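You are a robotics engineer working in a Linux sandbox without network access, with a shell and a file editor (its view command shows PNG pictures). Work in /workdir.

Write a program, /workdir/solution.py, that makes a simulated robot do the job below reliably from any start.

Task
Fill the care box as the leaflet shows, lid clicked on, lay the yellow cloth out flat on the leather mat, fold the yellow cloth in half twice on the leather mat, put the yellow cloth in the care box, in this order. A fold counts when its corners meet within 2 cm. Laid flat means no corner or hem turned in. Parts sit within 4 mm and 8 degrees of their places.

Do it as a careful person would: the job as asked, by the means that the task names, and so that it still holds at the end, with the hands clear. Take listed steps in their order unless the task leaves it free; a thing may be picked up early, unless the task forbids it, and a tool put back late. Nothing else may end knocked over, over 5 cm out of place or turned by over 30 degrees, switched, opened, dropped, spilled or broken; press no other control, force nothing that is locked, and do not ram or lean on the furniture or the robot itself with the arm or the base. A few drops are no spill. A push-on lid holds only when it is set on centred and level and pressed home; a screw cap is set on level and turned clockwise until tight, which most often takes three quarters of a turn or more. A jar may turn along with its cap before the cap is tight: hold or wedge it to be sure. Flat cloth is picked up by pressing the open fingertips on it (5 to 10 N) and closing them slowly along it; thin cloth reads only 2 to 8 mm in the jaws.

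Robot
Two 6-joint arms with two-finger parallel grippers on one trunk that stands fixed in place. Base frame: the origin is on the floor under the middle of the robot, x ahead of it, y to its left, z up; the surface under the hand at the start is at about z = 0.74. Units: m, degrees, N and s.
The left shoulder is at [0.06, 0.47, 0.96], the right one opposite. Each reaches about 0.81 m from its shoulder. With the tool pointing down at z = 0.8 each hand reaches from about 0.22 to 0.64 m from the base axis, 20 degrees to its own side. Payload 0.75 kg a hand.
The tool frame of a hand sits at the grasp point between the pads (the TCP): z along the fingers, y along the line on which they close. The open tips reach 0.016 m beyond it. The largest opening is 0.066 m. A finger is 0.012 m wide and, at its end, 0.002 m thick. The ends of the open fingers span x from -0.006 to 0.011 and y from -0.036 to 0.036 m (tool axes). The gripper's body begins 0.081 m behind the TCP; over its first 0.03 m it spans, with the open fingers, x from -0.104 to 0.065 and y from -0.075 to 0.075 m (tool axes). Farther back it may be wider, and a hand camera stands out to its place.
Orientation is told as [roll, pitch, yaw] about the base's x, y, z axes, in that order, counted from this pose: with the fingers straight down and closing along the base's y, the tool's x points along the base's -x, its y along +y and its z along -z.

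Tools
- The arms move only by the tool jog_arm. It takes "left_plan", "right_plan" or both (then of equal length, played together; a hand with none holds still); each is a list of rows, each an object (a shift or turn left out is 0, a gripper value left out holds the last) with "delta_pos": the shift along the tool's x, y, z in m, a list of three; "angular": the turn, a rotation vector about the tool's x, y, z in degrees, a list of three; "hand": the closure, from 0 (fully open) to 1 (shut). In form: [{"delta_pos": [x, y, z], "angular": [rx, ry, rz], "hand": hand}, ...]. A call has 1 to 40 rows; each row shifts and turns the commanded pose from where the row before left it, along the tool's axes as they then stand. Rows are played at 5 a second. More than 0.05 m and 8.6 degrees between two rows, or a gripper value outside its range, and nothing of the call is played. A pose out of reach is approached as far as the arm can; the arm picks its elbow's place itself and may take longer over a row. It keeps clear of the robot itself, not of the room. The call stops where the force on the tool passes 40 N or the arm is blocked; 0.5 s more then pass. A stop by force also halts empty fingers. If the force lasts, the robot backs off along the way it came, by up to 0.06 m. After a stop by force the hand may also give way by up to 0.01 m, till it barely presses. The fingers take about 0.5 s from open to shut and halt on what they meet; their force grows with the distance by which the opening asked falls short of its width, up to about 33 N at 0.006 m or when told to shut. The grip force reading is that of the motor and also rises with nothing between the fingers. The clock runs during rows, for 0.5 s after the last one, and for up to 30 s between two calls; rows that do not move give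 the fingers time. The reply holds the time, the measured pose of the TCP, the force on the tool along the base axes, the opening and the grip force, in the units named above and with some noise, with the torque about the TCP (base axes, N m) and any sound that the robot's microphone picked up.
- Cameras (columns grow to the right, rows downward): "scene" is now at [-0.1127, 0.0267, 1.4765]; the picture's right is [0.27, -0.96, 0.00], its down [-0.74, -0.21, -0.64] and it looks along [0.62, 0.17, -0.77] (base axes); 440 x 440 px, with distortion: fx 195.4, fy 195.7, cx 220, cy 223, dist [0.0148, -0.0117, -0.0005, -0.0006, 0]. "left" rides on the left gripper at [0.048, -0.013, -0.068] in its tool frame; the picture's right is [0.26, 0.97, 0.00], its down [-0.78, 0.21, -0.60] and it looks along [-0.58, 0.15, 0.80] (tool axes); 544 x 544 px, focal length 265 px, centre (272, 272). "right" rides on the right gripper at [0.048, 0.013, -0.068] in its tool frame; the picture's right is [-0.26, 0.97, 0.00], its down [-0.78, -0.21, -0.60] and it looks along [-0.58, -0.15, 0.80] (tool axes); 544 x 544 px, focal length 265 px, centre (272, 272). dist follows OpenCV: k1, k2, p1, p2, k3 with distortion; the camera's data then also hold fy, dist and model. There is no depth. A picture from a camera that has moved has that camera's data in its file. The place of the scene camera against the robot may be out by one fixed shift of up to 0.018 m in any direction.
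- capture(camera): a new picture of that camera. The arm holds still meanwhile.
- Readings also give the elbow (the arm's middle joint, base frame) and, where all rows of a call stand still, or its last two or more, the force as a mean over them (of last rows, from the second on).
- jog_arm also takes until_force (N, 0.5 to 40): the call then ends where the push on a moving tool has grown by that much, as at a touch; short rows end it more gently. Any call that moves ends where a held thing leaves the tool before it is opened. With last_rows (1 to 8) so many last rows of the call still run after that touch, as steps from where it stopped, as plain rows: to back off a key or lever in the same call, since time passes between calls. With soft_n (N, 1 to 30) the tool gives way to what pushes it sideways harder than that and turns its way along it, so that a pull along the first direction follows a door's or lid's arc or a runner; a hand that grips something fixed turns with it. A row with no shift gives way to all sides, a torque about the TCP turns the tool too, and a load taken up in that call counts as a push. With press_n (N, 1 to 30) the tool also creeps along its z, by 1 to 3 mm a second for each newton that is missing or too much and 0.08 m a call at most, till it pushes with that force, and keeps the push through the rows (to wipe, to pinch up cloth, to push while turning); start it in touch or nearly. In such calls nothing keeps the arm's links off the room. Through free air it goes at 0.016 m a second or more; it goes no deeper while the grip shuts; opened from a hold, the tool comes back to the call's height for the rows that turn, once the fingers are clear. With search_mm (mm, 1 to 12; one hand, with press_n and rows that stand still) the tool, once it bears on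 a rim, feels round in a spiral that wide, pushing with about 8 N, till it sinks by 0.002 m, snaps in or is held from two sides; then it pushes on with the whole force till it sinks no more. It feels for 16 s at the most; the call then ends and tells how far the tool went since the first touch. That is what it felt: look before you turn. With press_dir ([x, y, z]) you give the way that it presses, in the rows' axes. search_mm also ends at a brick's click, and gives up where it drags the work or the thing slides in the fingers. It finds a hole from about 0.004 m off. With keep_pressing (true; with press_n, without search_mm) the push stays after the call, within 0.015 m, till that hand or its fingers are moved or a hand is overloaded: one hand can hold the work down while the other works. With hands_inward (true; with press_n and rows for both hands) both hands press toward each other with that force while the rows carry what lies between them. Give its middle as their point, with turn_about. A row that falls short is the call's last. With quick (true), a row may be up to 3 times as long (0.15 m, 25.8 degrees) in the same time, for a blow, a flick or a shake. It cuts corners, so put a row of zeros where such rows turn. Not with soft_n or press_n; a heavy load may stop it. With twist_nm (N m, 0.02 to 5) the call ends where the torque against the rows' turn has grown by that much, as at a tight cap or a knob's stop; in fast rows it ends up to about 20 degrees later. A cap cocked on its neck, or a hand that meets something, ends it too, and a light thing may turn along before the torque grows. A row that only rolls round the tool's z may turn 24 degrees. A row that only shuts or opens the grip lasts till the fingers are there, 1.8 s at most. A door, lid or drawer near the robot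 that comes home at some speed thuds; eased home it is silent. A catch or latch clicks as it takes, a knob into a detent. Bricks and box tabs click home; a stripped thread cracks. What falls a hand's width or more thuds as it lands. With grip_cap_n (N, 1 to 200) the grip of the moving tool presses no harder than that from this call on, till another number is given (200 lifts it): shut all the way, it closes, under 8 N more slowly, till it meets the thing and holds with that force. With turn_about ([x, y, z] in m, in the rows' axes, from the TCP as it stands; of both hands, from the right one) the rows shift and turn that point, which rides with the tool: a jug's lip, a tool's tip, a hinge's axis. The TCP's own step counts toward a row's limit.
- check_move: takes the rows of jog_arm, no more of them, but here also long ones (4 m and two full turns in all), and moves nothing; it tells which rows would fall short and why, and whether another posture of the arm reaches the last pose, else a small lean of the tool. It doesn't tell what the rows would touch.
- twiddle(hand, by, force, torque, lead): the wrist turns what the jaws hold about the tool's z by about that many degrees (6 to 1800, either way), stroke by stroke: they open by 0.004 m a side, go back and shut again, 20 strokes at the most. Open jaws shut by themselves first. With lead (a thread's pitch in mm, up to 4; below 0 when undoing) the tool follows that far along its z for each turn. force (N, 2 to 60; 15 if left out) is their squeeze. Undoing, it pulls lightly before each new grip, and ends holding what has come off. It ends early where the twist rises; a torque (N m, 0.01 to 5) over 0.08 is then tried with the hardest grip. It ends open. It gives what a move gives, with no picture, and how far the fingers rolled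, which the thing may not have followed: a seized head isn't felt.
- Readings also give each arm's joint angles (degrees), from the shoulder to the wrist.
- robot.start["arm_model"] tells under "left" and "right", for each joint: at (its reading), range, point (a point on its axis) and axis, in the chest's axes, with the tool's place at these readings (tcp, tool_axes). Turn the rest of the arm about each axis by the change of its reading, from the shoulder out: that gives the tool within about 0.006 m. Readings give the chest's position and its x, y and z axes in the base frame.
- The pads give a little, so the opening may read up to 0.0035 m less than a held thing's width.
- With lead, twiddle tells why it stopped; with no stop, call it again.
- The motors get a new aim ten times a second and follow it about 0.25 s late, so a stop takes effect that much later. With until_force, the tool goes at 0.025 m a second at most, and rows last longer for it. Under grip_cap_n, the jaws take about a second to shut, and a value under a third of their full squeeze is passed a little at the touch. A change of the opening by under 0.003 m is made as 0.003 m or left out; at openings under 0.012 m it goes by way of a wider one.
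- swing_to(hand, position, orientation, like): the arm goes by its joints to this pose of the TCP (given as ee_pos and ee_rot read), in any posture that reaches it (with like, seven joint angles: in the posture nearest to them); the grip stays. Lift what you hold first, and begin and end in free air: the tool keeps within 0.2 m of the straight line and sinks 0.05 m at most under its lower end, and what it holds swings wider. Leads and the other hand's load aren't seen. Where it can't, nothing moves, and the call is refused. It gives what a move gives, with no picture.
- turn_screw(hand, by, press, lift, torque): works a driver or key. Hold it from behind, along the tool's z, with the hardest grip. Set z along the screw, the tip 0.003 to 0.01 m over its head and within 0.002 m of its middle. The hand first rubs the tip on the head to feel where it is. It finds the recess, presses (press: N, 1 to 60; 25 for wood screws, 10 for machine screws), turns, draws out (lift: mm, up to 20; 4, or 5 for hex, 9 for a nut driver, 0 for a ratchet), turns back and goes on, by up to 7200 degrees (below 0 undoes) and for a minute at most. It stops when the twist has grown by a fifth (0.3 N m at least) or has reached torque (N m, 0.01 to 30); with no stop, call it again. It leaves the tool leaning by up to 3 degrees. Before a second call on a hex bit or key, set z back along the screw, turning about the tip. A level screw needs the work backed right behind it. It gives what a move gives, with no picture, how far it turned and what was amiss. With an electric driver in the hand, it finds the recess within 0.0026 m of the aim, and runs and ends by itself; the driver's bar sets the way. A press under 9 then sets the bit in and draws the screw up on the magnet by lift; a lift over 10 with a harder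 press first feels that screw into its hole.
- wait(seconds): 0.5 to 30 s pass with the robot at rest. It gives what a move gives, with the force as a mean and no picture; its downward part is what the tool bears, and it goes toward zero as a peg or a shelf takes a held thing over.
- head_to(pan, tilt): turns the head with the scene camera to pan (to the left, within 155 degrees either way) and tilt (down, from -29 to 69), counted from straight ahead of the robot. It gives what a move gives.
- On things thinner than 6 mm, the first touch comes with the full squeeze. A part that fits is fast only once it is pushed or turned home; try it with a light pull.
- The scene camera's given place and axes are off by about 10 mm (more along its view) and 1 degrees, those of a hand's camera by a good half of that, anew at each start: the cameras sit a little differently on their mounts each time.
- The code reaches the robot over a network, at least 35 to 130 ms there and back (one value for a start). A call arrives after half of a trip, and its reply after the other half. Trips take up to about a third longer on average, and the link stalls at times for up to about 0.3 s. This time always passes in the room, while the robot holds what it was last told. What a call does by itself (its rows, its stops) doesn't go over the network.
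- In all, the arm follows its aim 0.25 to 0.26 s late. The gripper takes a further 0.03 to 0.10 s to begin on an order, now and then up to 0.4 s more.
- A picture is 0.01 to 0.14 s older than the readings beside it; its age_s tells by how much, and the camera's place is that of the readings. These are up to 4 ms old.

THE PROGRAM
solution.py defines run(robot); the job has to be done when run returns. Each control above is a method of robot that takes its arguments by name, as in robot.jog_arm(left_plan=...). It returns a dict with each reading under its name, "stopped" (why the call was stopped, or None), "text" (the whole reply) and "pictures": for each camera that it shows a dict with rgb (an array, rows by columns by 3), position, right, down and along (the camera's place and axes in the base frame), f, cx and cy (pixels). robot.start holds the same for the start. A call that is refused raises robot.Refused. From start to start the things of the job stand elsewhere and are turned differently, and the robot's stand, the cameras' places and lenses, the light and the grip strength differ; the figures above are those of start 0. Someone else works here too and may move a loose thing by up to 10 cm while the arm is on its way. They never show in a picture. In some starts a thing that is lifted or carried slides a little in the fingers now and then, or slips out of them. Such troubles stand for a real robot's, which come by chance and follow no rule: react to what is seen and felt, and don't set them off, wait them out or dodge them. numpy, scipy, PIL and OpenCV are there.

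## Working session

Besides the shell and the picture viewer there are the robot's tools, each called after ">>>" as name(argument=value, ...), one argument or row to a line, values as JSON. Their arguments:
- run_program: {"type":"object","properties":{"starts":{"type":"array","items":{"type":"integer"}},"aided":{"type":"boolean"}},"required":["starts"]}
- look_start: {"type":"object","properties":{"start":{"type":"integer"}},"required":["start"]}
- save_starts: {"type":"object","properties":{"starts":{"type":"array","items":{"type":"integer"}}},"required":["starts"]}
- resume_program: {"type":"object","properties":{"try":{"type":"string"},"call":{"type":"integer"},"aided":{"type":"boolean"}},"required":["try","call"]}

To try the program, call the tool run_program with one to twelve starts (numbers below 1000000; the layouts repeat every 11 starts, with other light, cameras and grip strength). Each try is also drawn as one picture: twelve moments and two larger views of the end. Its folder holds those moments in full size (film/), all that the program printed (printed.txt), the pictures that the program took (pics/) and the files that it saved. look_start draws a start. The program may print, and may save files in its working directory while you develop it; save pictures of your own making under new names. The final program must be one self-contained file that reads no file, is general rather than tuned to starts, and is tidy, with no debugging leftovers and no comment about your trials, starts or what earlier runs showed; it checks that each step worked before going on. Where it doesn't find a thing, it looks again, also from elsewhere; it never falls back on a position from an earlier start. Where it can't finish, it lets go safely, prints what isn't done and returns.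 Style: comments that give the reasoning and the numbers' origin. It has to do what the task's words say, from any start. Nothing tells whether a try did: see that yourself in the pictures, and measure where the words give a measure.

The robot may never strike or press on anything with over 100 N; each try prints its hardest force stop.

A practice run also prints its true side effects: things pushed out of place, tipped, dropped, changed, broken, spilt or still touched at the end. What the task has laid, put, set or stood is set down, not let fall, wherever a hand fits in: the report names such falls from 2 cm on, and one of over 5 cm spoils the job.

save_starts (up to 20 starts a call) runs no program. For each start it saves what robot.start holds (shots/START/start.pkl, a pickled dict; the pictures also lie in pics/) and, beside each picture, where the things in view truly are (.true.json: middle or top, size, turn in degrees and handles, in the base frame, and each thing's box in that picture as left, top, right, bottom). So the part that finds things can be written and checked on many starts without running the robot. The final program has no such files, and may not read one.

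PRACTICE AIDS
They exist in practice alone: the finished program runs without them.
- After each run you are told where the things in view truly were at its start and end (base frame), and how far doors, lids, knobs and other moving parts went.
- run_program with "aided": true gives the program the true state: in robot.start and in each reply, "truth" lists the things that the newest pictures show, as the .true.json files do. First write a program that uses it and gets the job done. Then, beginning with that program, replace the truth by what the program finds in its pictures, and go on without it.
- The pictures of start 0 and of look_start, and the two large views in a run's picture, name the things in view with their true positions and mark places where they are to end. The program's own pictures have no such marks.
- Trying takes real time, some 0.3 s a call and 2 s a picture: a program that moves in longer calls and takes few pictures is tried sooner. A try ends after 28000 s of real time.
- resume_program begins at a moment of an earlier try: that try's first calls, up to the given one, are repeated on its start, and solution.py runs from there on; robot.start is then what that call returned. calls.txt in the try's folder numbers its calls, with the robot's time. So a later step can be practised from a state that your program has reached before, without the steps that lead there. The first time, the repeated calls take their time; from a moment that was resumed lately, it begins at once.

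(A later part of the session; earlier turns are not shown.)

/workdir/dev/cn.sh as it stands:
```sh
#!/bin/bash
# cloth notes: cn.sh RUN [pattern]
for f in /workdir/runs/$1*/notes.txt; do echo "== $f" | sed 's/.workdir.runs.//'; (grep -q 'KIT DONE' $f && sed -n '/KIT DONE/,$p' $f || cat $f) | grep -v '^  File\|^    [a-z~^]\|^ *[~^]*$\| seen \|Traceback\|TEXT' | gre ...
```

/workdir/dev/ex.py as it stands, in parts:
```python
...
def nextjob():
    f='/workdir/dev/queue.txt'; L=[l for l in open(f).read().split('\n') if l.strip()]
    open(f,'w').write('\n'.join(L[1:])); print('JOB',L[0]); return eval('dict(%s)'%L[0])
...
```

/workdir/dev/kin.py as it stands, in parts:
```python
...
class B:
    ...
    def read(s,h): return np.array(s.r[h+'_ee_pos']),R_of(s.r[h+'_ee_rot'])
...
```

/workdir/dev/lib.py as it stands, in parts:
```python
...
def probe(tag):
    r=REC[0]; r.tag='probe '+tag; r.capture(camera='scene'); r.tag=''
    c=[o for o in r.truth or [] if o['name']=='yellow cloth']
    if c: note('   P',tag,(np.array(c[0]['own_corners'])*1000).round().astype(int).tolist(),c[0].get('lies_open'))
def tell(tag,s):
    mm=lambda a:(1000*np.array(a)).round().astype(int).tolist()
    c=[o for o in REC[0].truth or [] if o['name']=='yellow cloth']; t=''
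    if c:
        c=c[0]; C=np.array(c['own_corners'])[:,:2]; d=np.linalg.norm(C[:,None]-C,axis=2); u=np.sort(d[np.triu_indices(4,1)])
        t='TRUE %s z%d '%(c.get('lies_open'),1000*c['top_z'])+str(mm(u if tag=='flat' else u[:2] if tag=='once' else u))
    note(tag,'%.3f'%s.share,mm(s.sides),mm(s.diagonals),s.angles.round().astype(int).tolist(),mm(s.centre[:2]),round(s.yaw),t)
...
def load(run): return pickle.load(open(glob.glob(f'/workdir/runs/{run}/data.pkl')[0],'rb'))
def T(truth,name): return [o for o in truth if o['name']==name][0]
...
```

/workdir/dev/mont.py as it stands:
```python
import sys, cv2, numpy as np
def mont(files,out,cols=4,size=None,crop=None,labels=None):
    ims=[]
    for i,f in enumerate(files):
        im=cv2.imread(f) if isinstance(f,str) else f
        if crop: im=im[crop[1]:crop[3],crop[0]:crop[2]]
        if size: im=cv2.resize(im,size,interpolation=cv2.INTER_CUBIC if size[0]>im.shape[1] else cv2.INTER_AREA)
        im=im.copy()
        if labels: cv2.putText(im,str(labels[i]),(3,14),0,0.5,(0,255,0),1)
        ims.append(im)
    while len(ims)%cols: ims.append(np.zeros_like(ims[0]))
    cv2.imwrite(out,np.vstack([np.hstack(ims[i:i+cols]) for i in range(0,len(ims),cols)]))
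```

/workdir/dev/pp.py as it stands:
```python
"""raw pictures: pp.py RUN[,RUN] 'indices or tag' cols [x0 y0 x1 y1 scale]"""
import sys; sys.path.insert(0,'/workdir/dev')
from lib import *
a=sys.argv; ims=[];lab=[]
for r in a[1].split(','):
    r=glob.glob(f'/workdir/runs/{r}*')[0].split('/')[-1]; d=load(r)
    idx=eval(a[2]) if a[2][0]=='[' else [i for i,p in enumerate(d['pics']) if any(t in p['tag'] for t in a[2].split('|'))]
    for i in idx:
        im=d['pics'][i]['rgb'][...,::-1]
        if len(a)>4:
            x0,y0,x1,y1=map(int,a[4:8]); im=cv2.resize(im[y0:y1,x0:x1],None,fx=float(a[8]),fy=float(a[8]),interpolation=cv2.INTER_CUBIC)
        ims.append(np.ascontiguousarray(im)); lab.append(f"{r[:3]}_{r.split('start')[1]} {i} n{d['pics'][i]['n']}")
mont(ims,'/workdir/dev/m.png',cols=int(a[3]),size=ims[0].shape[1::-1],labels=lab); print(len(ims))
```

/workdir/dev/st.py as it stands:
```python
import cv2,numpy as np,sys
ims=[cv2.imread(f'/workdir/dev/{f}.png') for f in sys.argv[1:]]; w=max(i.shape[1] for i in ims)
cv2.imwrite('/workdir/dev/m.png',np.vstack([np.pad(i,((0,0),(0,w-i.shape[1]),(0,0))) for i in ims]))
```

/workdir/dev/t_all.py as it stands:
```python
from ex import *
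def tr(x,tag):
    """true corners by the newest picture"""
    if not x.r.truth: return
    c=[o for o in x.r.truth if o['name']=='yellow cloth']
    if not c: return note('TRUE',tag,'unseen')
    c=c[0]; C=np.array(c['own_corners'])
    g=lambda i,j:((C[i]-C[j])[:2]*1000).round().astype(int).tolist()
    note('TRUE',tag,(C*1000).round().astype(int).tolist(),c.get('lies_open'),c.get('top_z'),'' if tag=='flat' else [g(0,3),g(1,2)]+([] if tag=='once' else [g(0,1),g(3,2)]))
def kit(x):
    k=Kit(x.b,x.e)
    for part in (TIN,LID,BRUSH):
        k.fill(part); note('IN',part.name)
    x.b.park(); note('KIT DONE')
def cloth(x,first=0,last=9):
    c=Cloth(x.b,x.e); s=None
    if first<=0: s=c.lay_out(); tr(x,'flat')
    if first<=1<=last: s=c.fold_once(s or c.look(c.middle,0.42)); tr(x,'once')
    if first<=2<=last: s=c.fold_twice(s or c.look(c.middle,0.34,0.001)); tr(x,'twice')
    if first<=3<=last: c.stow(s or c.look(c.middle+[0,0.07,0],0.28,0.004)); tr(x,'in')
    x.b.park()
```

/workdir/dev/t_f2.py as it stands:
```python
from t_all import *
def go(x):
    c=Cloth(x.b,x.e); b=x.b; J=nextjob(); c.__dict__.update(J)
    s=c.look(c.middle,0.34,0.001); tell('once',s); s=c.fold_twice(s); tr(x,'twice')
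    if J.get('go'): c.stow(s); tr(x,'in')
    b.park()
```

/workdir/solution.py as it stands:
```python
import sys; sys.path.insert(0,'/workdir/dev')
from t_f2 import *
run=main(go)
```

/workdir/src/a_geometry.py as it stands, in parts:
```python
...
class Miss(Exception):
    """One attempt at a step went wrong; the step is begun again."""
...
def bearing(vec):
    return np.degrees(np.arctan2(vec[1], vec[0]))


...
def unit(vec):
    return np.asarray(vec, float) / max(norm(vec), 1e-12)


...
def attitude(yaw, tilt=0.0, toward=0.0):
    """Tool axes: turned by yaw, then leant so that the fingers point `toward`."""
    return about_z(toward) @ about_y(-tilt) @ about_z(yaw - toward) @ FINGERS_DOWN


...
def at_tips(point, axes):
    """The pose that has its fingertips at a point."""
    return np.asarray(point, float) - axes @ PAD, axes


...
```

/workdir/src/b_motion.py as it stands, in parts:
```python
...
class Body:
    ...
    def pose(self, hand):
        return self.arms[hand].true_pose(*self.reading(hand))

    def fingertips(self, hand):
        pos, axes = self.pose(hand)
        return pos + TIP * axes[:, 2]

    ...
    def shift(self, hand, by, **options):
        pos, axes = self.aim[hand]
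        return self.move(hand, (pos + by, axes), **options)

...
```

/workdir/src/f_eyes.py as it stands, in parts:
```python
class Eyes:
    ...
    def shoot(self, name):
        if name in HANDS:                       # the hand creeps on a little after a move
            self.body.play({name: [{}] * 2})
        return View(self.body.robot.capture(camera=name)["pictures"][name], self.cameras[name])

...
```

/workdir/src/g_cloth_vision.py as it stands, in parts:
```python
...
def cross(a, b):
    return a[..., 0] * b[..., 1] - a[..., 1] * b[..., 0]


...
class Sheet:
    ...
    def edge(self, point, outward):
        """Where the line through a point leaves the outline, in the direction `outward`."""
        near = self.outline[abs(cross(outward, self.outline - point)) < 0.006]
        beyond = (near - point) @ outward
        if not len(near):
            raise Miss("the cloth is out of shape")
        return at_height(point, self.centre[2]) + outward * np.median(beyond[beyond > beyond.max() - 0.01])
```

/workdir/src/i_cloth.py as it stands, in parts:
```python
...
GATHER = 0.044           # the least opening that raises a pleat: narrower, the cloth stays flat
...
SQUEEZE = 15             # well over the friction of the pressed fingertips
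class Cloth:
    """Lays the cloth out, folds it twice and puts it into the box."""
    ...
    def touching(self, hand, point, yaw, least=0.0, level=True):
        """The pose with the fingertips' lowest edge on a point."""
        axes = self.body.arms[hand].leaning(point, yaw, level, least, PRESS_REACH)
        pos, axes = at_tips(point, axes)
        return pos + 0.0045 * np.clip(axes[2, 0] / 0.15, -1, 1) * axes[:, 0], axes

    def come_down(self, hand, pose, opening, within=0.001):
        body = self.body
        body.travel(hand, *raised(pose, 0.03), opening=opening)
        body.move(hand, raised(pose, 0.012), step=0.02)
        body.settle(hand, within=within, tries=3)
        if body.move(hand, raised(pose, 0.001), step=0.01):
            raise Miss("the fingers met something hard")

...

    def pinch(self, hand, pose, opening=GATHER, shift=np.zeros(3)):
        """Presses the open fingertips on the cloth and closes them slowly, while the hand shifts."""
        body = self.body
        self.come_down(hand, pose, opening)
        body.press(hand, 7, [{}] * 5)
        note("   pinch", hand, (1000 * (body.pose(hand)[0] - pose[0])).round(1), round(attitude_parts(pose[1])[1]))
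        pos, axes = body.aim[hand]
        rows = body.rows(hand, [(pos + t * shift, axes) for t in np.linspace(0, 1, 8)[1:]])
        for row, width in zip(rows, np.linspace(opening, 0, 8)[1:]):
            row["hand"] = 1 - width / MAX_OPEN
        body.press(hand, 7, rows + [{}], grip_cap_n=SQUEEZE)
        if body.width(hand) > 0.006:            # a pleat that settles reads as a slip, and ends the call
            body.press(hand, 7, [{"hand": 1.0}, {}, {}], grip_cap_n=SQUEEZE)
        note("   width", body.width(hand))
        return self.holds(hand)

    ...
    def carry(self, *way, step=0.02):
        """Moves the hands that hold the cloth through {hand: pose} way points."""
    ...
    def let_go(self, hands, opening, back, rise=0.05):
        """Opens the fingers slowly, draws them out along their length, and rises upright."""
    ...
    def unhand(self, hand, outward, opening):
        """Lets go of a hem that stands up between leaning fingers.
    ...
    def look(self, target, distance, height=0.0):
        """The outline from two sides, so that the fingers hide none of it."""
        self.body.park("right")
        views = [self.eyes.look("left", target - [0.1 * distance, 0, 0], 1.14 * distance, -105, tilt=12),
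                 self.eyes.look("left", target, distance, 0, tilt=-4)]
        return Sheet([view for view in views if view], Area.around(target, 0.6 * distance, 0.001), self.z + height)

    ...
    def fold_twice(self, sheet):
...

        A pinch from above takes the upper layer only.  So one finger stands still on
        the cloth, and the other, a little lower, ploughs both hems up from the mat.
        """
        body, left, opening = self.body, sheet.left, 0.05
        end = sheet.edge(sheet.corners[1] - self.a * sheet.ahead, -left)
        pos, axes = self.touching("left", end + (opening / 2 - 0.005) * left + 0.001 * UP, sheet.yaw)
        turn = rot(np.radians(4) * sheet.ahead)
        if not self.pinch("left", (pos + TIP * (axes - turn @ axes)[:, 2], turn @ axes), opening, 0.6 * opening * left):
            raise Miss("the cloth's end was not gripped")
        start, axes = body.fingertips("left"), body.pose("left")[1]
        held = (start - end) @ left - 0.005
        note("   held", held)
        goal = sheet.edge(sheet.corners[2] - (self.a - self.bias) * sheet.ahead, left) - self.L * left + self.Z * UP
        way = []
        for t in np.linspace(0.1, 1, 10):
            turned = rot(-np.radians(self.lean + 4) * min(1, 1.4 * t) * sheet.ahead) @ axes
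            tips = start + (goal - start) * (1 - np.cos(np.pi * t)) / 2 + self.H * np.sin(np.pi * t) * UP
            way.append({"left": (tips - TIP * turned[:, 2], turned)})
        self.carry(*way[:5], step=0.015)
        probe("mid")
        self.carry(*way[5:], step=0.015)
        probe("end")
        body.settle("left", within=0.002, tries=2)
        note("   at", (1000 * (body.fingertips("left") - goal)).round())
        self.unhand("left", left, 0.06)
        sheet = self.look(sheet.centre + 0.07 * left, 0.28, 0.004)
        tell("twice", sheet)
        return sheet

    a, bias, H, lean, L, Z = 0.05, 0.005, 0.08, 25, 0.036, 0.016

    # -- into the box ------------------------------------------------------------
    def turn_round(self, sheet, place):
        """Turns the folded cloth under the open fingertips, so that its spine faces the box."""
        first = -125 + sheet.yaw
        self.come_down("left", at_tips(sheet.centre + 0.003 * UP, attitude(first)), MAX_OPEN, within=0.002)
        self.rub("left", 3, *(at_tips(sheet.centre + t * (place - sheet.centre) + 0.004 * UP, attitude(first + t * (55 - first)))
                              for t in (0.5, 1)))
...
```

```bash
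cd /workdir; python3 - <<'E'
s=open('src/i_cloth.py').read()
s=s.replace("def pinch(self, hand, pose, opening=GATHER, shift=np.zeros(3)):","def pinch(self, hand, pose, opening=GATHER, shift=np.zeros(3), squeeze=SQUEEZE):")
s=s.replace("rows + [{}], grip_cap_n=SQUEEZE)","rows + [{}], grip_cap_n=squeeze)").replace('[{"hand": 1.0}, {}, {}], grip_cap_n=SQUEEZE)','[{"hand": 1.0}, {}, {}], grip_cap_n=200)')
s=s.replace("opening, 0.6 * opening * left):","opening, 0.6 * opening * left, 200):")
s=s.replace("turned = rot(-np.radians(self.lean + 4) * min(1, 1.4 * t) * sheet.ahead) @ axes","turned = rot(-np.radians(np.interp(t, [0, 0.55, 0.7, 1], [0, self.top, self.top, self.lean]) + 4 * t) * sheet.ahead) @ axes")
s=s.replace("a, bias, H, lean, L, Z = 0.05, 0.005, 0.08, 25, 0.036, 0.016","a, bias, H, lean, L, Z, top = 0.055, 0.008, 0.09, 45, 0.044, 0.016, 65")
open('src/i_cloth.py','w').write(s)
E
python3 - <<'E'
import sys; sys.path.insert(0,'/workdir/dev')
from lib import *
d=load('077_start2'); print(T(d['pics'][1]['truth'],'yellow cloth'))
E
printf 'go=0\ngo=0\ngo=0,a=0.065\n' > dev/queue.txt
```

```text
{'name': 'yellow cloth', 'centre': [0.405, 0.187, 0.744], 'corners': [[0.33, 0.331, 0.745], [0.328, 0.045, 0.753], [0.467, 0.035, 0.743], [0.476, 0.336, 0.743]], 'top_z': 0.756, 'own_corners': [[0.476, 0.336, 0.743], [0.466, 0.043, 0.744], [0.467, 0.035, 0.743], [0.473, 0.329, 0.743]], 'lies_open': 0.51}
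```

>>> resume_program(
  try="068_start2",
  call=400,
  aided=true,
)

```text
start 2: the program ran to its end; ended at 600 s after 31 calls; force stops 0; side effects: none; picture: runs/081_start2/film.png
truly, at the start (base frame, m): care box middle [0.457, 0.382, 0.753], turned 84.0 degrees; polish tin middle [0.476, -0.088, 0.759], turned -104.0 degrees; polish brush middle [0.615, -0.075, 0.757], turned -3.0 degrees; polish tin lid middle [0.607, -0.167, 0.745], turned 68.0 degrees; yellow cloth middle [0.389, -0.132, 0.758], its own corners [[0.358, -0.022, 0.741], [0.364, -0.124, 0.741], [0.49, -0.229, 0.741], [0.319, -0.151, 0.741]], 24% lying open; leather mat top [0.455, 0.195, 0.742], turned -90.0 degrees; care box top [0.494, 0.378, 0.747], turned 84.0 degrees; drip pan middle [0.315, -0.26, 0.745], turned -90.0 degrees; drip pan middle [0.41, -0.26, 0.745], turned -90.0 degrees; drip pan middle [0.5, -0.307, 0.745], turned -90.0 degrees; drip pan middle [0.315, -0.355, 0.745], turned -90.0 degrees; drip pan middle [0.41, -0.355, 0.745], turned -90.0 degrees; short candle arm middle [0.585, -0.32, 0.767], turned -90.0 degrees
truly, at the end (base frame, m): care box middle [0.442, 0.503, 0.751], turned -91.0 degrees; polish brush middle [0.546, 0.458, 0.762], turned 90.0 degrees; polish tin lid middle [0.548, 0.568, 0.78], turned 146.0 degrees; yellow cloth middle [0.412, 0.259, 0.746], its own corners [[0.478, 0.329, 0.743], [0.471, 0.33, 0.75], [0.473, 0.323, 0.754], [0.476, 0.323, 0.743]], 26% lying open; leather mat top [0.455, 0.195, 0.742], turned -90.0 degrees; care box top [0.405, 0.504, 0.745], turned -91.0 degrees; flat offcut middle [0.265, 0.752, 0.888], turned -173.0 degrees; drip pan middle [0.315, -0.355, 0.745], turned -90.0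 degrees; drip pan middle [0.41, -0.355, 0.745], turned -90.0 degrees; long candle arm middle [0.31, -0.595, 0.769], turned -90.0 degrees; drip pan middle [0.315, -0.26, 0.745], turned -90.0 degrees; drip pan middle [0.41, -0.26, 0.745], turned -90.0 degrees; large forged hook middle [0.07, 0.73, 0.883], turned -172.0 degrees; drip pan middle [0.5, -0.307, 0.745], turned -90.0 degrees; candlestick foot middle [0.49, -0.595, 0.819], turned -90.0 degrees; short candle arm middle [0.585, -0.32, 0.767], turned -90.0 degrees
JOB go=0
```

>>> resume_program(
  try="068_start2",
  call=400,
  aided=true,
)

```text
start 2: the program ran to its end; ended at 601 s after 32 calls; force stops 0; side effects: none; picture: runs/082_start2/film.png
truly, at the start (base frame, m): care box middle [0.457, 0.382, 0.753], turned 84.0 degrees; polish tin middle [0.476, -0.088, 0.759], turned -104.0 degrees; polish brush middle [0.615, -0.075, 0.757], turned -3.0 degrees; polish tin lid middle [0.607, -0.167, 0.745], turned 68.0 degrees; yellow cloth middle [0.389, -0.132, 0.758], its own corners [[0.358, -0.022, 0.741], [0.364, -0.124, 0.741], [0.49, -0.229, 0.741], [0.319, -0.151, 0.741]], 24% lying open; leather mat top [0.455, 0.195, 0.742], turned -90.0 degrees; care box top [0.494, 0.378, 0.747], turned 84.0 degrees; drip pan middle [0.315, -0.26, 0.745], turned -90.0 degrees; drip pan middle [0.41, -0.26, 0.745], turned -90.0 degrees; drip pan middle [0.5, -0.307, 0.745], turned -90.0 degrees; drip pan middle [0.315, -0.355, 0.745], turned -90.0 degrees; drip pan middle [0.41, -0.355, 0.745], turned -90.0 degrees; short candle arm middle [0.585, -0.32, 0.767], turned -90.0 degrees
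truly, at the end (base frame, m): care box middle [0.442, 0.503, 0.751], turned -91.0 degrees; polish brush middle [0.546, 0.458, 0.762], turned 90.0 degrees; polish tin lid middle [0.548, 0.568, 0.78], turned 146.0 degrees; yellow cloth middle [0.408, 0.262, 0.748], its own corners [[0.477, 0.335, 0.745], [0.439, 0.331, 0.763], [0.467, 0.307, 0.768], [0.475, 0.328, 0.743]], 27% lying open; leather mat top [0.455, 0.195, 0.742], turned -90.0 degrees; care box top [0.405, 0.504, 0.745], turned -91.0 degrees; flat offcut middle [0.265, 0.752, 0.888], turned -173.0 degrees; drip pan middle [0.315, -0.355, 0.745], turned -90.0 degrees; drip pan middle [0.41, -0.355, 0.745], turned -90.0 degrees; long candle arm middle [0.31, -0.595, 0.769], turned -90.0 degrees; drip pan middle [0.315, -0.26, 0.745], turned -90.0 degrees; drip pan middle [0.41, -0.26, 0.745], turned -90.0 degrees; drip pan middle [0.5, -0.307, 0.745], turned -90.0 degrees; large forged hook middle [0.07, 0.73, 0.883], turned -172.0 degrees; candlestick foot middle [0.49, -0.595, 0.819], turned -90.0 degrees; short candle arm middle [0.585, -0.32, 0.767], turned -90.0 degrees
JOB go=0
```

>>> resume_program(
  try="068_start2",
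  call=400,
  aided=true,
)

```text
start 2: the program ran to its end; ended at 598 s after 29 calls; force stops 0; side effects: none; picture: runs/083_start2/film.png
truly, at the start (base frame, m): care box middle [0.457, 0.382, 0.753], turned 84.0 degrees; polish tin middle [0.476, -0.088, 0.759], turned -104.0 degrees; polish brush middle [0.615, -0.075, 0.757], turned -3.0 degrees; polish tin lid middle [0.607, -0.167, 0.745], turned 68.0 degrees; yellow cloth middle [0.389, -0.132, 0.758], its own corners [[0.358, -0.022, 0.741], [0.364, -0.124, 0.741], [0.49, -0.229, 0.741], [0.319, -0.151, 0.741]], 24% lying open; leather mat top [0.455, 0.195, 0.742], turned -90.0 degrees; care box top [0.494, 0.378, 0.747], turned 84.0 degrees; drip pan middle [0.315, -0.26, 0.745], turned -90.0 degrees; drip pan middle [0.41, -0.26, 0.745], turned -90.0 degrees; drip pan middle [0.5, -0.307, 0.745], turned -90.0 degrees; drip pan middle [0.315, -0.355, 0.745], turned -90.0 degrees; drip pan middle [0.41, -0.355, 0.745], turned -90.0 degrees; short candle arm middle [0.585, -0.32, 0.767], turned -90.0 degrees
truly, at the end (base frame, m): care box middle [0.442, 0.503, 0.751], turned -91.0 degrees; polish brush middle [0.546, 0.458, 0.762], turned 90.0 degrees; polish tin lid middle [0.548, 0.568, 0.78], turned 146.0 degrees; yellow cloth middle [0.408, 0.263, 0.746], its own corners [[0.477, 0.338, 0.745], [0.438, 0.337, 0.75], [0.466, 0.32, 0.766], [0.475, 0.331, 0.743]], 27% lying open; leather mat top [0.455, 0.195, 0.742], turned -90.0 degrees; care box top [0.405, 0.504, 0.745], turned -91.0 degrees; flat offcut middle [0.265, 0.752, 0.888], turned -173.0 degrees; drip pan middle [0.315, -0.355, 0.745], turned -90.0 degrees; drip pan middle [0.41, -0.355,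 0.745], turned -90.0 degrees; long candle arm middle [0.31, -0.595, 0.769], turned -90.0 degrees; drip pan middle [0.315, -0.26, 0.745], turned -90.0 degrees; drip pan middle [0.41, -0.26, 0.745], turned -90.0 degrees; drip pan middle [0.5, -0.307, 0.745], turned -90.0 degrees; large forged hook middle [0.07, 0.73, 0.883], turned -172.0 degrees; candlestick foot middle [0.49, -0.595, 0.819], turned -90.0 degrees; short candle arm middle [0.585, -0.32, 0.767], turned -90.0 degrees
JOB go=0,a=0.065
```

```bash
cd /workdir; for r in 081 082 083; do dev/cn.sh $r 'pinch|wid|held|P |at|E twice|stop|STOP' 200; done; python3 dev/tv.py 081,082,083 '[-2,-1]' 6 0.30 0.15 0.54 0.39 0.0009
```

```text
== 081_start2/notes.txt
13    pinch left [ 0.9 -3.3 -0.5] 4
14    width 0.0026
14    held 0.02937719184586381
16    P mid [[478, 329, 743], [455, 202, 837], [457, 198, 832], [475, 322, 743]] 0.32
18    P end [[478, 330, 746], [459, 311, 774], [461, 305, 768], [476, 322, 743]] 0.25
19    at [-1. -1. -1.]
22    P open [[478, 329, 743], [471, 330, 750], [473, 323, 754], [476, 323, 743]] 0.26
30 TRUE twice [[478, 329, 743], [471, 330, 750], [473, 323, 754], [476, 323, 743]] 0.26 0.769 [[2, 6], [-2, 7], [7, -1], [3, 0]]
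== 082_start2/notes.txt
13    pinch left [ 1.1 -0.3 -0.5] 4
14    width 0.0024
14    held 0.03249622601790909
16    P mid [[476, 335, 743], [432, 214, 838], [455, 197, 829], [473, 328, 743]] 0.33
18    P end [[476, 335, 747], [436, 318, 778], [457, 303, 767], [474, 328, 743]] 0.27
20    at [-1. -0. -0.]
23    P open [[477, 335, 745], [439, 331, 763], [467, 307, 768], [475, 328, 743]] 0.27
31 TRUE twice [[477, 335, 745], [439, 331, 763], [467, 307, 768], [475, 328, 743]] 0.27 0.777 [[2, 7], [-28, 24], [38, 4], [8, 21]]
== 083_start2/notes.txt
11    pinch left [ 0.9  0.1 -0.3] 4
12    width 0.0024
12    held 0.033460901422627386
14    P mid [[477, 338, 743], [433, 229, 832], [452, 213, 833], [474, 331, 743]] 0.33
16    P end [[477, 338, 746], [432, 330, 764], [454, 316, 772], [474, 331, 743]] 0.26
17    at [-1. -1. -1.]
20    P open [[477, 338, 745], [438, 337, 750], [466, 320, 766], [475, 331, 743]] 0.27
28 TRUE twice [[477, 338, 745], [438, 337, 750], [466, 320, 766], [475, 331, 743]] 0.27 0.772 [[2, 7], [-28, 17], [39, 1], [9, 11]]
6
```

View /workdir/dev/m.png

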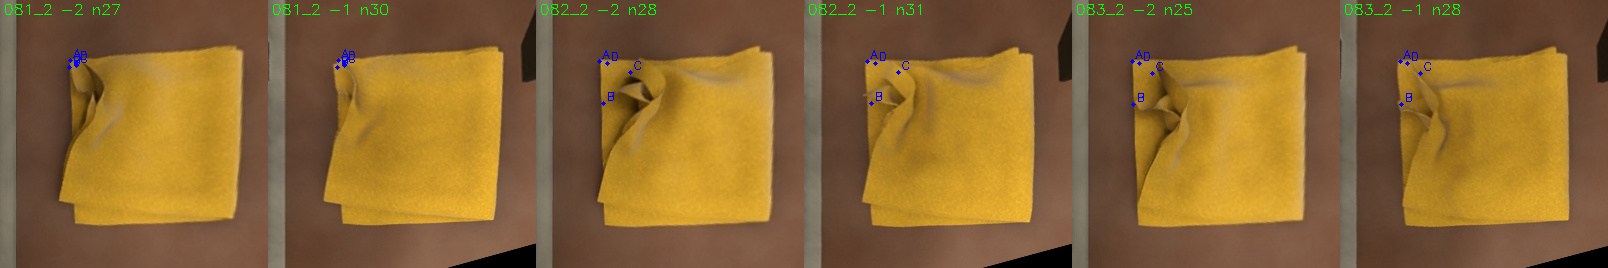

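```bash
cd /workdir; cat > dev/t_two.py <<'E'
from t_all import *
def spin(c,s,by=90,shift=(0.01,-0.08),force=3,mode='one'):
    b=c.body; place=s.centre+[*shift,0]
    if mode=='one':
        first=s.yaw
        c.come_down('left',at_tips(s.centre+0.002*UP,attitude(first)),MAX_OPEN,within=0.002)
        c.rub('left',force,*(at_tips(s.centre+t*(place-s.centre)+0.003*UP,attitude(first+t*by)) for t in (0.5,1)))
        b.shift('left',0.04*UP,step=0.015)
    s=c.look(place,0.34,0.001); tell('once',s); return s
def go(x):
    c=Cloth(x.b,x.e); b=x.b; J=nextjob()
    s=c.look(c.middle,0.34,0.001); s=spin(c,s,**J); tr(x,'once')
E
sed -i 's/from t_f2/from t_two/' solution.py; printf 'by=90\n' > dev/queue.txt
```

```text
(no output)
```

>>> resume_program(
  try="068_start2",
  call=400,
  aided=true,
)

```text
start 2: the program ran to its end; ended at 582 s after 18 calls; force stops 0; side effects: none; picture: runs/084_start2/film.png
truly, at the start (base frame, m): care box middle [0.457, 0.382, 0.753], turned 84.0 degrees; polish tin middle [0.476, -0.088, 0.759], turned -104.0 degrees; polish brush middle [0.615, -0.075, 0.757], turned -3.0 degrees; polish tin lid middle [0.607, -0.167, 0.745], turned 68.0 degrees; yellow cloth middle [0.389, -0.132, 0.758], its own corners [[0.358, -0.022, 0.741], [0.364, -0.124, 0.741], [0.49, -0.229, 0.741], [0.319, -0.151, 0.741]], 24% lying open; leather mat top [0.455, 0.195, 0.742], turned -90.0 degrees; care box top [0.494, 0.378, 0.747], turned 84.0 degrees; drip pan middle [0.315, -0.26, 0.745], turned -90.0 degrees; drip pan middle [0.41, -0.26, 0.745], turned -90.0 degrees; drip pan middle [0.5, -0.307, 0.745], turned -90.0 degrees; drip pan middle [0.315, -0.355, 0.745], turned -90.0 degrees; drip pan middle [0.41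, -0.355, 0.745], turned -90.0 degrees; short candle arm middle [0.585, -0.32, 0.767], turned -90.0 degrees
truly, at the end (base frame, m): care box middle [0.442, 0.503, 0.751], turned -91.0 degrees; polish tin middle [0.548, 0.568, 0.764], turned -43.0 degrees; polish brush middle [0.546, 0.458, 0.762], turned 90.0 degrees; polish tin lid middle [0.548, 0.568, 0.78], turned 146.0 degrees; yellow cloth middle [0.419, 0.11, 0.744], its own corners [[0.279, 0.195, 0.743], [0.568, 0.156, 0.744], [0.575, 0.157, 0.743], [0.286, 0.192, 0.743]], 50% lying open; leather mat top [0.455, 0.195, 0.742], turned -90.0 degrees; care box top [0.405, 0.504, 0.745], turned -91.0 degrees; drip pan middle [0.315, -0.355, 0.745], turned -90.0 degrees; drip pan middle [0.41, -0.355, 0.745], turned -90.0 degrees; long candle arm middle [0.31, -0.595, 0.769], turned -90.0 degrees; drip pan middle [0.315, -0.26, 0.745], turned -90.0 degrees; drip pan middle [0.41, -0.26, 0.745], turned -90.0 degrees; drip pan middle [0.5, -0.307, 0.745], turned -90.0 degrees; candlestick foot middle [0.49, -0.595, 0.819], turned -90.0 degrees; short candle arm middle [0.585, -0.32, 0.767], turned -90.0 degrees
JOB by=90
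```

```bash
cd /workdir; dev/cn.sh 084 . 200; python3 dev/tv.py 084 '[1,-2,-1]' 6 0.22 -0.06 0.64 0.36 0.0012
```

```text
== 084_start2/notes.txt
18 once 0.497 [288, 141, 298, 143] [323, 328] [105, 91, 105, 97] [427, 106] -7 TRUE 0.5 z756 [7, 8]
18 TRUE once [[279, 195, 743], [568, 156, 744], [575, 157, 743], [286, 192, 743]] 0.5 0.756 [[-7, 3], [-7, -1]]
3
```

View /workdir/dev/m.png

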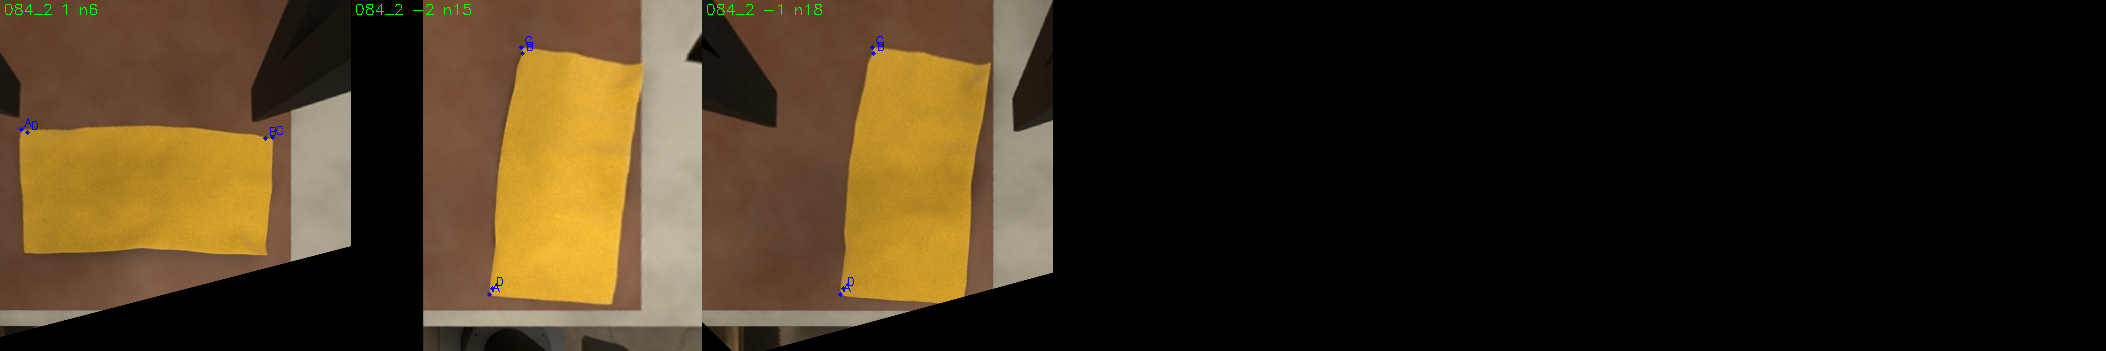

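```bash
cd /workdir; cat > dev/t_two.py <<'E'
from t_all import *
def spin(c,s,by=90,shift=(0.0,-0.075),force=3):
    b=c.body; place=s.centre+[*shift,0]; first=s.yaw
    c.come_down('left',at_tips(s.centre+0.002*UP,attitude(first)),MAX_OPEN,within=0.002)
    c.rub('left',force,*(at_tips(s.centre+t*(place-s.centre)+0.003*UP,attitude(first+t*by)) for t in (0.5,1)))
    b.shift('left',0.04*UP,step=0.015)
    s=c.look(place,0.36,0.001); tell('once',s); return s
def tent2(c,sheet,leans=(22,33),ins=(0.013,0.011),w=0.05,order=('right','left'),end=0.085,back=0.04,low=0.016,slack=0.003):
    body,corners=c.body,sheet.corners
    middles = {"right": (corners[0] + corners[1]) / 2, "left": (corners[2] + corners[3]) / 2}
    left = unit(middles["left"] - middles["right"]); near = np.cross(UP, left)
    spots = {"left": sheet.edge(middles["left"], left) - ins[0] * left, "right": sheet.edge(middles["right"], -left) + ins[1] * left}
    poses={'left':c.touching("left", spots["left"], bearing(-left),leans[0]),'right':c.touching("right", spots["right"], bearing(left), leans[1])}
    for h in order:
        if not c.pinch(h,poses[h],w,squeeze=200): raise Miss('grip')
    held = {hand: (body.fingertips(hand), body.pose(hand)[1]) for hand in HANDS}
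    def both(nearer, height, lean):
        turn = rot(np.radians(lean) * np.cross(UP, near))
        return {hand: (tips + nearer * near + height * UP + slack/2*left*(1 if hand=='right' else -1) - TIP * turn @ axes[:, 2], turn @ axes) for hand, (tips, axes) in held.items()}
    c.carry(both(0, 0.05, 0), step=0.015); body.robot.tag='lift'; c.eyes.shoot('left'); body.robot.tag=''; probe('lift')
    c.carry(both(0, 0.165, 0), step=0.015); probe('up')
    c.carry(both(-back-0.01, 0.16, 20), *(both((end+back) * t - back, 0.135 - (0.135-low) * t, 20 + 25 * t) for t in np.linspace(0, 1, 6)), step=0.012); probe('down')
    c.let_go(HANDS, 0.02, 0.025)
    s=c.look(sheet.centre, 0.28, 0.004); tell('twice',s); return s
def go(x):
    c=Cloth(x.b,x.e); b=x.b; J=nextjob()
    if J.pop('spin',0): s=spin(c,c.look(c.middle,0.34,0.001))
    else: s=c.look(c.middle+[0,-0.07,0],0.36,0.001)
    tent2(c,s,**J); tr(x,'twice')
E
printf 'spin=1\n' > dev/queue.txt
```

```text
(no output)
```

>>> resume_program(
  try="068_start2",
  call=400,
  aided=true,
)

```text
start 2: the program ran to its end; ended at 646 s after 53 calls; force stops 0; side effects: none; picture: runs/085_start2/film.png
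truly, at the start (base frame, m): care box middle [0.457, 0.382, 0.753], turned 84.0 degrees; polish tin middle [0.476, -0.088, 0.759], turned -104.0 degrees; polish brush middle [0.615, -0.075, 0.757], turned -3.0 degrees; polish tin lid middle [0.607, -0.167, 0.745], turned 68.0 degrees; yellow cloth middle [0.389, -0.132, 0.758], its own corners [[0.358, -0.022, 0.741], [0.364, -0.124, 0.741], [0.49, -0.229, 0.741], [0.319, -0.151, 0.741]], 24% lying open; leather mat top [0.455, 0.195, 0.742], turned -90.0 degrees; care box top [0.494, 0.378, 0.747], turned 84.0 degrees; drip pan middle [0.315, -0.26, 0.745], turned -90.0 degrees; drip pan middle [0.41, -0.26, 0.745], turned -90.0 degrees; drip pan middle [0.5, -0.307, 0.745], turned -90.0 degrees; drip pan middle [0.315, -0.355, 0.745], turned -90.0 degrees; drip pan middle [0.41, -0.355, 0.745], turned -90.0 degrees; short candle arm middle [0.585, -0.32, 0.767], turned -90.0 degrees
truly, at the end (base frame, m): care box middle [0.442, 0.503, 0.751], turned -91.0 degrees; polish tin middle [0.548, 0.568, 0.764], turned -43.0 degrees; polish brush middle [0.546, 0.458, 0.762], turned 90.0 degrees; polish tin lid middle [0.548, 0.568, 0.78], turned 146.0 degrees; yellow cloth middle [0.391, 0.117, 0.753], its own corners [[0.442, 0.187, 0.743], [0.486, 0.149, 0.743], [0.481, 0.134, 0.743], [0.413, 0.121, 0.743]], 26% lying open; leather mat top [0.455, 0.195, 0.742], turned -90.0 degrees; care box top [0.405, 0.504, 0.745], turned -91.0 degrees; drip pan middle [0.315, -0.355, 0.745], turned -90.0 degrees; drip pan middle [0.41, -0.355, 0.745], turned -90.0 degrees; long candle arm middle [0.31, -0.595, 0.769], turned -90.0 degrees; drip pan middle [0.315, -0.26, 0.745], turned -90.0 degrees; drip pan middle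 [0.41, -0.26, 0.745], turned -90.0 degrees; drip pan middle [0.5, -0.307, 0.745], turned -90.0 degrees; candlestick foot middle [0.49, -0.595, 0.819], turned -90.0 degrees; short candle arm middle [0.585, -0.32, 0.767], turned -90.0 degrees; care kit leaflet middle [0.798, 0.187, 0.873], turned -89.0 degrees
JOB spin=1
```

```bash
cd /workdir; dev/cn.sh 085 . 200; python3 dev/pp.py 085 'lift' 2; cp dev/m.png dev/m1.png; python3 dev/tv.py 085 '[3,-2,-1]' 3 0.22 -0.06 0.64 0.36 0.0012; python3 dev/st.py
```

```text
== 085_start2/notes.txt
18 once 0.492 [281, 141, 297, 143] [319, 325] [108, 98, 108, 96] [416, 107] -14 TRUE 0.5 z756 [8, 8]
25    pinch right [ 2.7  4.1 -0.1] 33
26    width 0.0058
33    pinch left [ 3.4 -3.2  0.9] 22
35    width 0.0067
39    P lift [[319, 220, 744], [545, 138, 743], [563, 127, 743], [309, 212, 743]] 0.43
41    P up [[426, 180, 779], [448, 162, 783], [423, 134, 744], [391, 151, 753]] 0.09
43    P down [[443, 186, 744], [488, 151, 743], [482, 133, 743], [413, 121, 743]] 0.19
45 STOP 45 in row 9 (left hand): the arm was blocked (hand on the other arm)
53 twice 0.245 [122, 136, 151, 158] [193, 207] [89, 102, 105, 99] [402, 115] -14 TRUE 0.26 z793 [16, 58, 66, 69, 72, 78]
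53 TRUE twice [[442, 187, 743], [486, 149, 743], [481, 134, 743], [413, 121, 743]] 0.26 0.793 [[29, 66], [5, 15], [-44, 38], [-68, -13]]
2
3Traceback (most recent call last):
  File "/workdir/dev/st.py", line 2, in <module>
    ims=[cv2.imread(f'/workdir/dev/{f}.png') for f in sys.argv[1:]]; w=max(i.shape[1] for i in ims)
                                                                       ~~~^^^^^^^^^^^^^^^^^^^^^^^^^
ValueError: max() iterable argument is empty
```

View /workdir/dev/m.png

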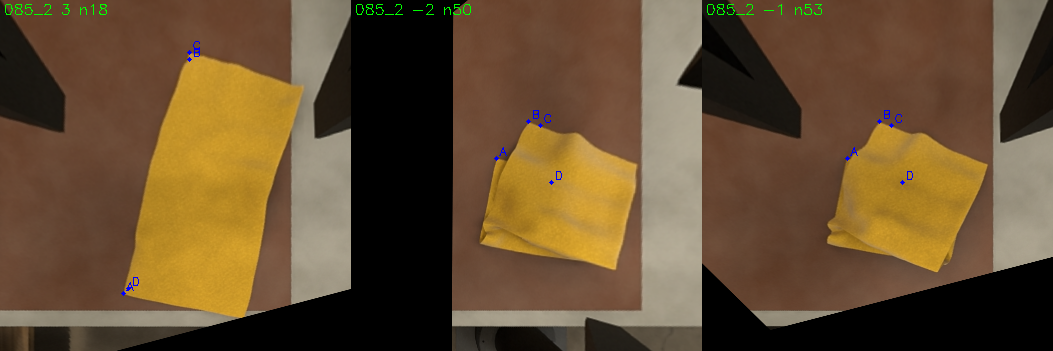

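View /workdir/dev/m1.png

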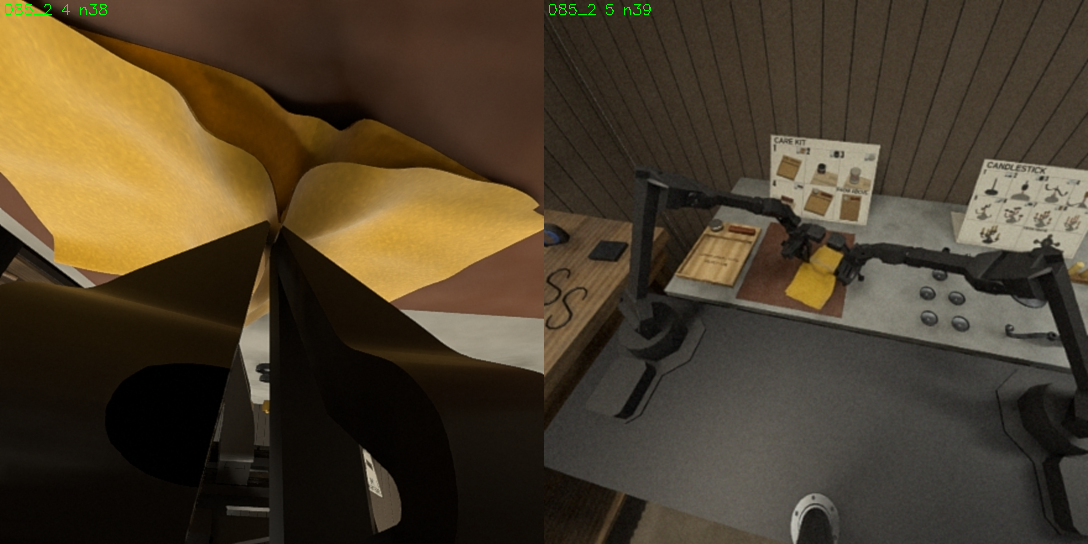

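```bash
cd /workdir; python3 - <<'E'
s=open('src/i_cloth.py').read()
s=s.replace('''        self.unhand("left", left, 0.06)
''','''        if self.comb:
            self.let_go(["left"], self.comb, 0.05)
        else:
            self.unhand("left", left, 0.06)
''')
s=s.replace("a, bias, H, lean, L, Z, top = 0.055, 0.008, 0.09, 45, 0.044, 0.016, 65","a, bias, H, lean, L, Z, top, comb = 0.055, 0.008, 0.09, 45, 0.044, 0.016, 65, 0")
open('src/i_cloth.py','w').write(s)
E
sed -i 's/from t_two/from t_f2/' solution.py; printf 'a=0.095,bias=0.015\na=0.05,comb=0.02,L=0.058\na=0.05,comb=0.02,L=0.058\na=0.095,bias=0.015,comb=0.02,L=0.058\n' > dev/queue.txt
```

```text
(no output)
```

>>> resume_program(
  try="068_start2",
  call=400,
  aided=true,
)

```text
start 2: the program ran to its end; ended at 601 s after 32 calls; force stops 0; side effects: none; picture: runs/086_start2/film.png
truly, at the start (base frame, m): care box middle [0.457, 0.382, 0.753], turned 84.0 degrees; polish tin middle [0.476, -0.088, 0.759], turned -104.0 degrees; polish brush middle [0.615, -0.075, 0.757], turned -3.0 degrees; polish tin lid middle [0.607, -0.167, 0.745], turned 68.0 degrees; yellow cloth middle [0.389, -0.132, 0.758], its own corners [[0.358, -0.022, 0.741], [0.364, -0.124, 0.741], [0.49, -0.229, 0.741], [0.319, -0.151, 0.741]], 24% lying open; leather mat top [0.455, 0.195, 0.742], turned -90.0 degrees; care box top [0.494, 0.378, 0.747], turned 84.0 degrees; drip pan middle [0.315, -0.26, 0.745], turned -90.0 degrees; drip pan middle [0.41, -0.26, 0.745], turned -90.0 degrees; drip pan middle [0.5, -0.307, 0.745], turned -90.0 degrees; drip pan middle [0.315, -0.355, 0.745], turned -90.0 degrees; drip pan middle [0.41, -0.355, 0.745], turned -90.0 degrees; short candle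 arm middle [0.585, -0.32, 0.767], turned -90.0 degrees
truly, at the end (base frame, m): care box middle [0.442, 0.503, 0.751], turned -91.0 degrees; polish brush middle [0.546, 0.458, 0.762], turned 90.0 degrees; polish tin lid middle [0.548, 0.568, 0.78], turned 146.0 degrees; yellow cloth middle [0.409, 0.262, 0.745], its own corners [[0.477, 0.337, 0.745], [0.478, 0.327, 0.747], [0.481, 0.321, 0.746], [0.475, 0.33, 0.743]], 27% lying open; leather mat top [0.455, 0.195, 0.742], turned -90.0 degrees; care box top [0.405, 0.504, 0.745], turned -91.0 degrees; flat offcut middle [0.265, 0.752, 0.888], turned -173.0 degrees; drip pan middle [0.315, -0.355, 0.745], turned -90.0 degrees; drip pan middle [0.41, -0.355, 0.745], turned -90.0 degrees; long candle arm middle [0.31, -0.595, 0.769], turned -90.0 degrees; drip pan middle [0.315, -0.26, 0.745], turned -90.0 degrees; drip pan middle [0.41, -0.26, 0.745], turned -90.0 degrees; large forged hook middle [0.07, 0.73, 0.883], turned -172.0 degrees; drip pan middle [0.5, -0.307, 0.745], turned -90.0 degrees; candlestick foot middle [0.49, -0.595, 0.819], turned -90.0 degrees; short candle arm middle [0.585, -0.32, 0.767], turned -90.0 degrees
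JOB a=0.095,bias=0.015
```

>>> resume_program(
  try="068_start2",
  call=400,
  aided=true,
)

```text
start 2: the program ran to its end; ended at 596 s after 30 calls; force stops 0; side effects: none; picture: runs/087_start2/film.png
truly, at the start (base frame, m): care box middle [0.457, 0.382, 0.753], turned 84.0 degrees; polish tin middle [0.476, -0.088, 0.759], turned -104.0 degrees; polish brush middle [0.615, -0.075, 0.757], turned -3.0 degrees; polish tin lid middle [0.607, -0.167, 0.745], turned 68.0 degrees; yellow cloth middle [0.389, -0.132, 0.758], its own corners [[0.358, -0.022, 0.741], [0.364, -0.124, 0.741], [0.49, -0.229, 0.741], [0.319, -0.151, 0.741]], 24% lying open; leather mat top [0.455, 0.195, 0.742], turned -90.0 degrees; care box top [0.494, 0.378, 0.747], turned 84.0 degrees; drip pan middle [0.315, -0.26, 0.745], turned -90.0 degrees; drip pan middle [0.41, -0.26, 0.745], turned -90.0 degrees; drip pan middle [0.5, -0.307, 0.745], turned -90.0 degrees; drip pan middle [0.315, -0.355, 0.745], turned -90.0 degrees; drip pan middle [0.41, -0.355, 0.745], turned -90.0 degrees; short candle arm middle [0.585, -0.32, 0.767], turned -90.0 degrees
truly, at the end (base frame, m): care box middle [0.442, 0.503, 0.751], turned -91.0 degrees; polish brush middle [0.546, 0.458, 0.762], turned 90.0 degrees; polish tin lid middle [0.548, 0.568, 0.78], turned 146.0 degrees; yellow cloth middle [0.41, 0.259, 0.749], its own corners [[0.477, 0.338, 0.745], [0.463, 0.317, 0.758], [0.464, 0.308, 0.781], [0.475, 0.331, 0.743]], 27% lying open; leather mat top [0.455, 0.195, 0.742], turned -90.0 degrees; care box top [0.405, 0.504, 0.745], turned -91.0 degrees; flat offcut middle [0.265, 0.752, 0.888], turned -173.0 degrees; drip pan middle [0.315,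 -0.355, 0.745], turned -90.0 degrees; drip pan middle [0.41, -0.355, 0.745], turned -90.0 degrees; long candle arm middle [0.31, -0.595, 0.769], turned -90.0 degrees; drip pan middle [0.315, -0.26, 0.745], turned -90.0 degrees; drip pan middle [0.41, -0.26, 0.745], turned -90.0 degrees; large forged hook middle [0.07, 0.73, 0.883], turned -172.0 degrees; drip pan middle [0.5, -0.307, 0.745], turned -90.0 degrees; candlestick foot middle [0.49, -0.595, 0.819], turned -90.0 degrees; short candle arm middle [0.585, -0.32, 0.767], turned -90.0 degrees
JOB a=0.05,comb=0.02,L=0.058
```

>>> resume_program(
  try="068_start2",
  call=400,
  aided=true,
)

```text
start 2: the program ran to its end; ended at 596 s after 30 calls; force stops 0; side effects: none; picture: runs/088_start2/film.png
truly, at the start (base frame, m): care box middle [0.457, 0.382, 0.753], turned 84.0 degrees; polish tin middle [0.476, -0.088, 0.759], turned -104.0 degrees; polish brush middle [0.615, -0.075, 0.757], turned -3.0 degrees; polish tin lid middle [0.607, -0.167, 0.745], turned 68.0 degrees; yellow cloth middle [0.389, -0.132, 0.758], its own corners [[0.358, -0.022, 0.741], [0.364, -0.124, 0.741], [0.49, -0.229, 0.741], [0.319, -0.151, 0.741]], 24% lying open; leather mat top [0.455, 0.195, 0.742], turned -90.0 degrees; care box top [0.494, 0.378, 0.747], turned 84.0 degrees; drip pan middle [0.315, -0.26, 0.745], turned -90.0 degrees; drip pan middle [0.41, -0.26, 0.745], turned -90.0 degrees; drip pan middle [0.5, -0.307, 0.745], turned -90.0 degrees; drip pan middle [0.315, -0.355, 0.745], turned -90.0 degrees; drip pan middle [0.41, -0.355, 0.745], turned -90.0 degrees; short candle arm middle [0.585, -0.32, 0.767], turned -90.0 degrees
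truly, at the end (base frame, m): care box middle [0.442, 0.503, 0.751], turned -91.0 degrees; polish brush middle [0.546, 0.458, 0.762], turned 90.0 degrees; polish tin lid middle [0.548, 0.568, 0.78], turned 146.0 degrees; yellow cloth middle [0.414, 0.262, 0.748], its own corners [[0.481, 0.339, 0.747], [0.47, 0.323, 0.751], [0.475, 0.314, 0.77], [0.478, 0.332, 0.743]], 26% lying open; leather mat top [0.455, 0.195, 0.742], turned -90.0 degrees; care box top [0.405, 0.504, 0.745], turned -91.0 degrees; flat offcut middle [0.265, 0.752, 0.888], turned -173.0 degrees; drip pan middle [0.315, -0.355, 0.745], turned -90.0 degrees; drip pan middle [0.41, -0.355, 0.745], turned -90.0 degrees; long candle arm middle [0.31, -0.595, 0.769], turned -90.0 degrees; drip pan middle [0.315, -0.26, 0.745], turned -90.0 degrees; drip pan middle [0.41, -0.26, 0.745], turned -90.0 degrees; large forged hook middle [0.07, 0.73, 0.883], turned -172.0 degrees; drip pan middle [0.5, -0.307, 0.745], turned -90.0 degrees; candlestick foot middle [0.49, -0.595, 0.819], turned -90.0 degrees; short candle arm middle [0.585, -0.32, 0.767], turned -90.0 degrees
JOB a=0.05,comb=0.02,L=0.058
```

>>> resume_program(
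  try="068_start2",
  call=400,
  aided=true,
)

```text
start 2: the program ran to its end; ended at 597 s after 31 calls; force stops 0; side effects: none; picture: runs/089_start2/film.png
truly, at the start (base frame, m): care box middle [0.457, 0.382, 0.753], turned 84.0 degrees; polish tin middle [0.476, -0.088, 0.759], turned -104.0 degrees; polish brush middle [0.615, -0.075, 0.757], turned -3.0 degrees; polish tin lid middle [0.607, -0.167, 0.745], turned 68.0 degrees; yellow cloth middle [0.389, -0.132, 0.758], its own corners [[0.358, -0.022, 0.741], [0.364, -0.124, 0.741], [0.49, -0.229, 0.741], [0.319, -0.151, 0.741]], 24% lying open; leather mat top [0.455, 0.195, 0.742], turned -90.0 degrees; care box top [0.494, 0.378, 0.747], turned 84.0 degrees; drip pan middle [0.315, -0.26, 0.745], turned -90.0 degrees; drip pan middle [0.41, -0.26, 0.745], turned -90.0 degrees; drip pan middle [0.5, -0.307, 0.745], turned -90.0 degrees; drip pan middle [0.315, -0.355, 0.745], turned -90.0 degrees; drip pan middle [0.41, -0.355, 0.745], turned -90.0 degrees; short candle arm middle [0.585, -0.32, 0.767], turned -90.0 degrees
truly, at the end (base frame, m): care box middle [0.442, 0.503, 0.751], turned -91.0 degrees; polish brush middle [0.546, 0.458, 0.762], turned 90.0 degrees; polish tin lid middle [0.548, 0.568, 0.78], turned 146.0 degrees; yellow cloth middle [0.408, 0.25, 0.745], its own corners [[0.476, 0.336, 0.745], [0.48, 0.302, 0.746], [0.482, 0.298, 0.746], [0.474, 0.329, 0.743]], 29% lying open; leather mat top [0.455, 0.195, 0.742], turned -90.0 degrees; care box top [0.405, 0.504, 0.745], turned -91.0 degrees; flat offcut middle [0.265, 0.752, 0.888], turned -173.0 degrees; drip pan middle [0.315, -0.355, 0.745], turned -90.0 degrees; drip pan middle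 [0.41, -0.355, 0.745], turned -90.0 degrees; long candle arm middle [0.31, -0.595, 0.769], turned -90.0 degrees; drip pan middle [0.315, -0.26, 0.745], turned -90.0 degrees; drip pan middle [0.41, -0.26, 0.745], turned -90.0 degrees; large forged hook middle [0.07, 0.73, 0.883], turned -172.0 degrees; drip pan middle [0.5, -0.307, 0.745], turned -90.0 degrees; candlestick foot middle [0.49, -0.595, 0.819], turned -90.0 degrees; short candle arm middle [0.585, -0.32, 0.767], turned -90.0 degrees
JOB a=0.095,bias=0.015,comb=0.02,L=0.058
```

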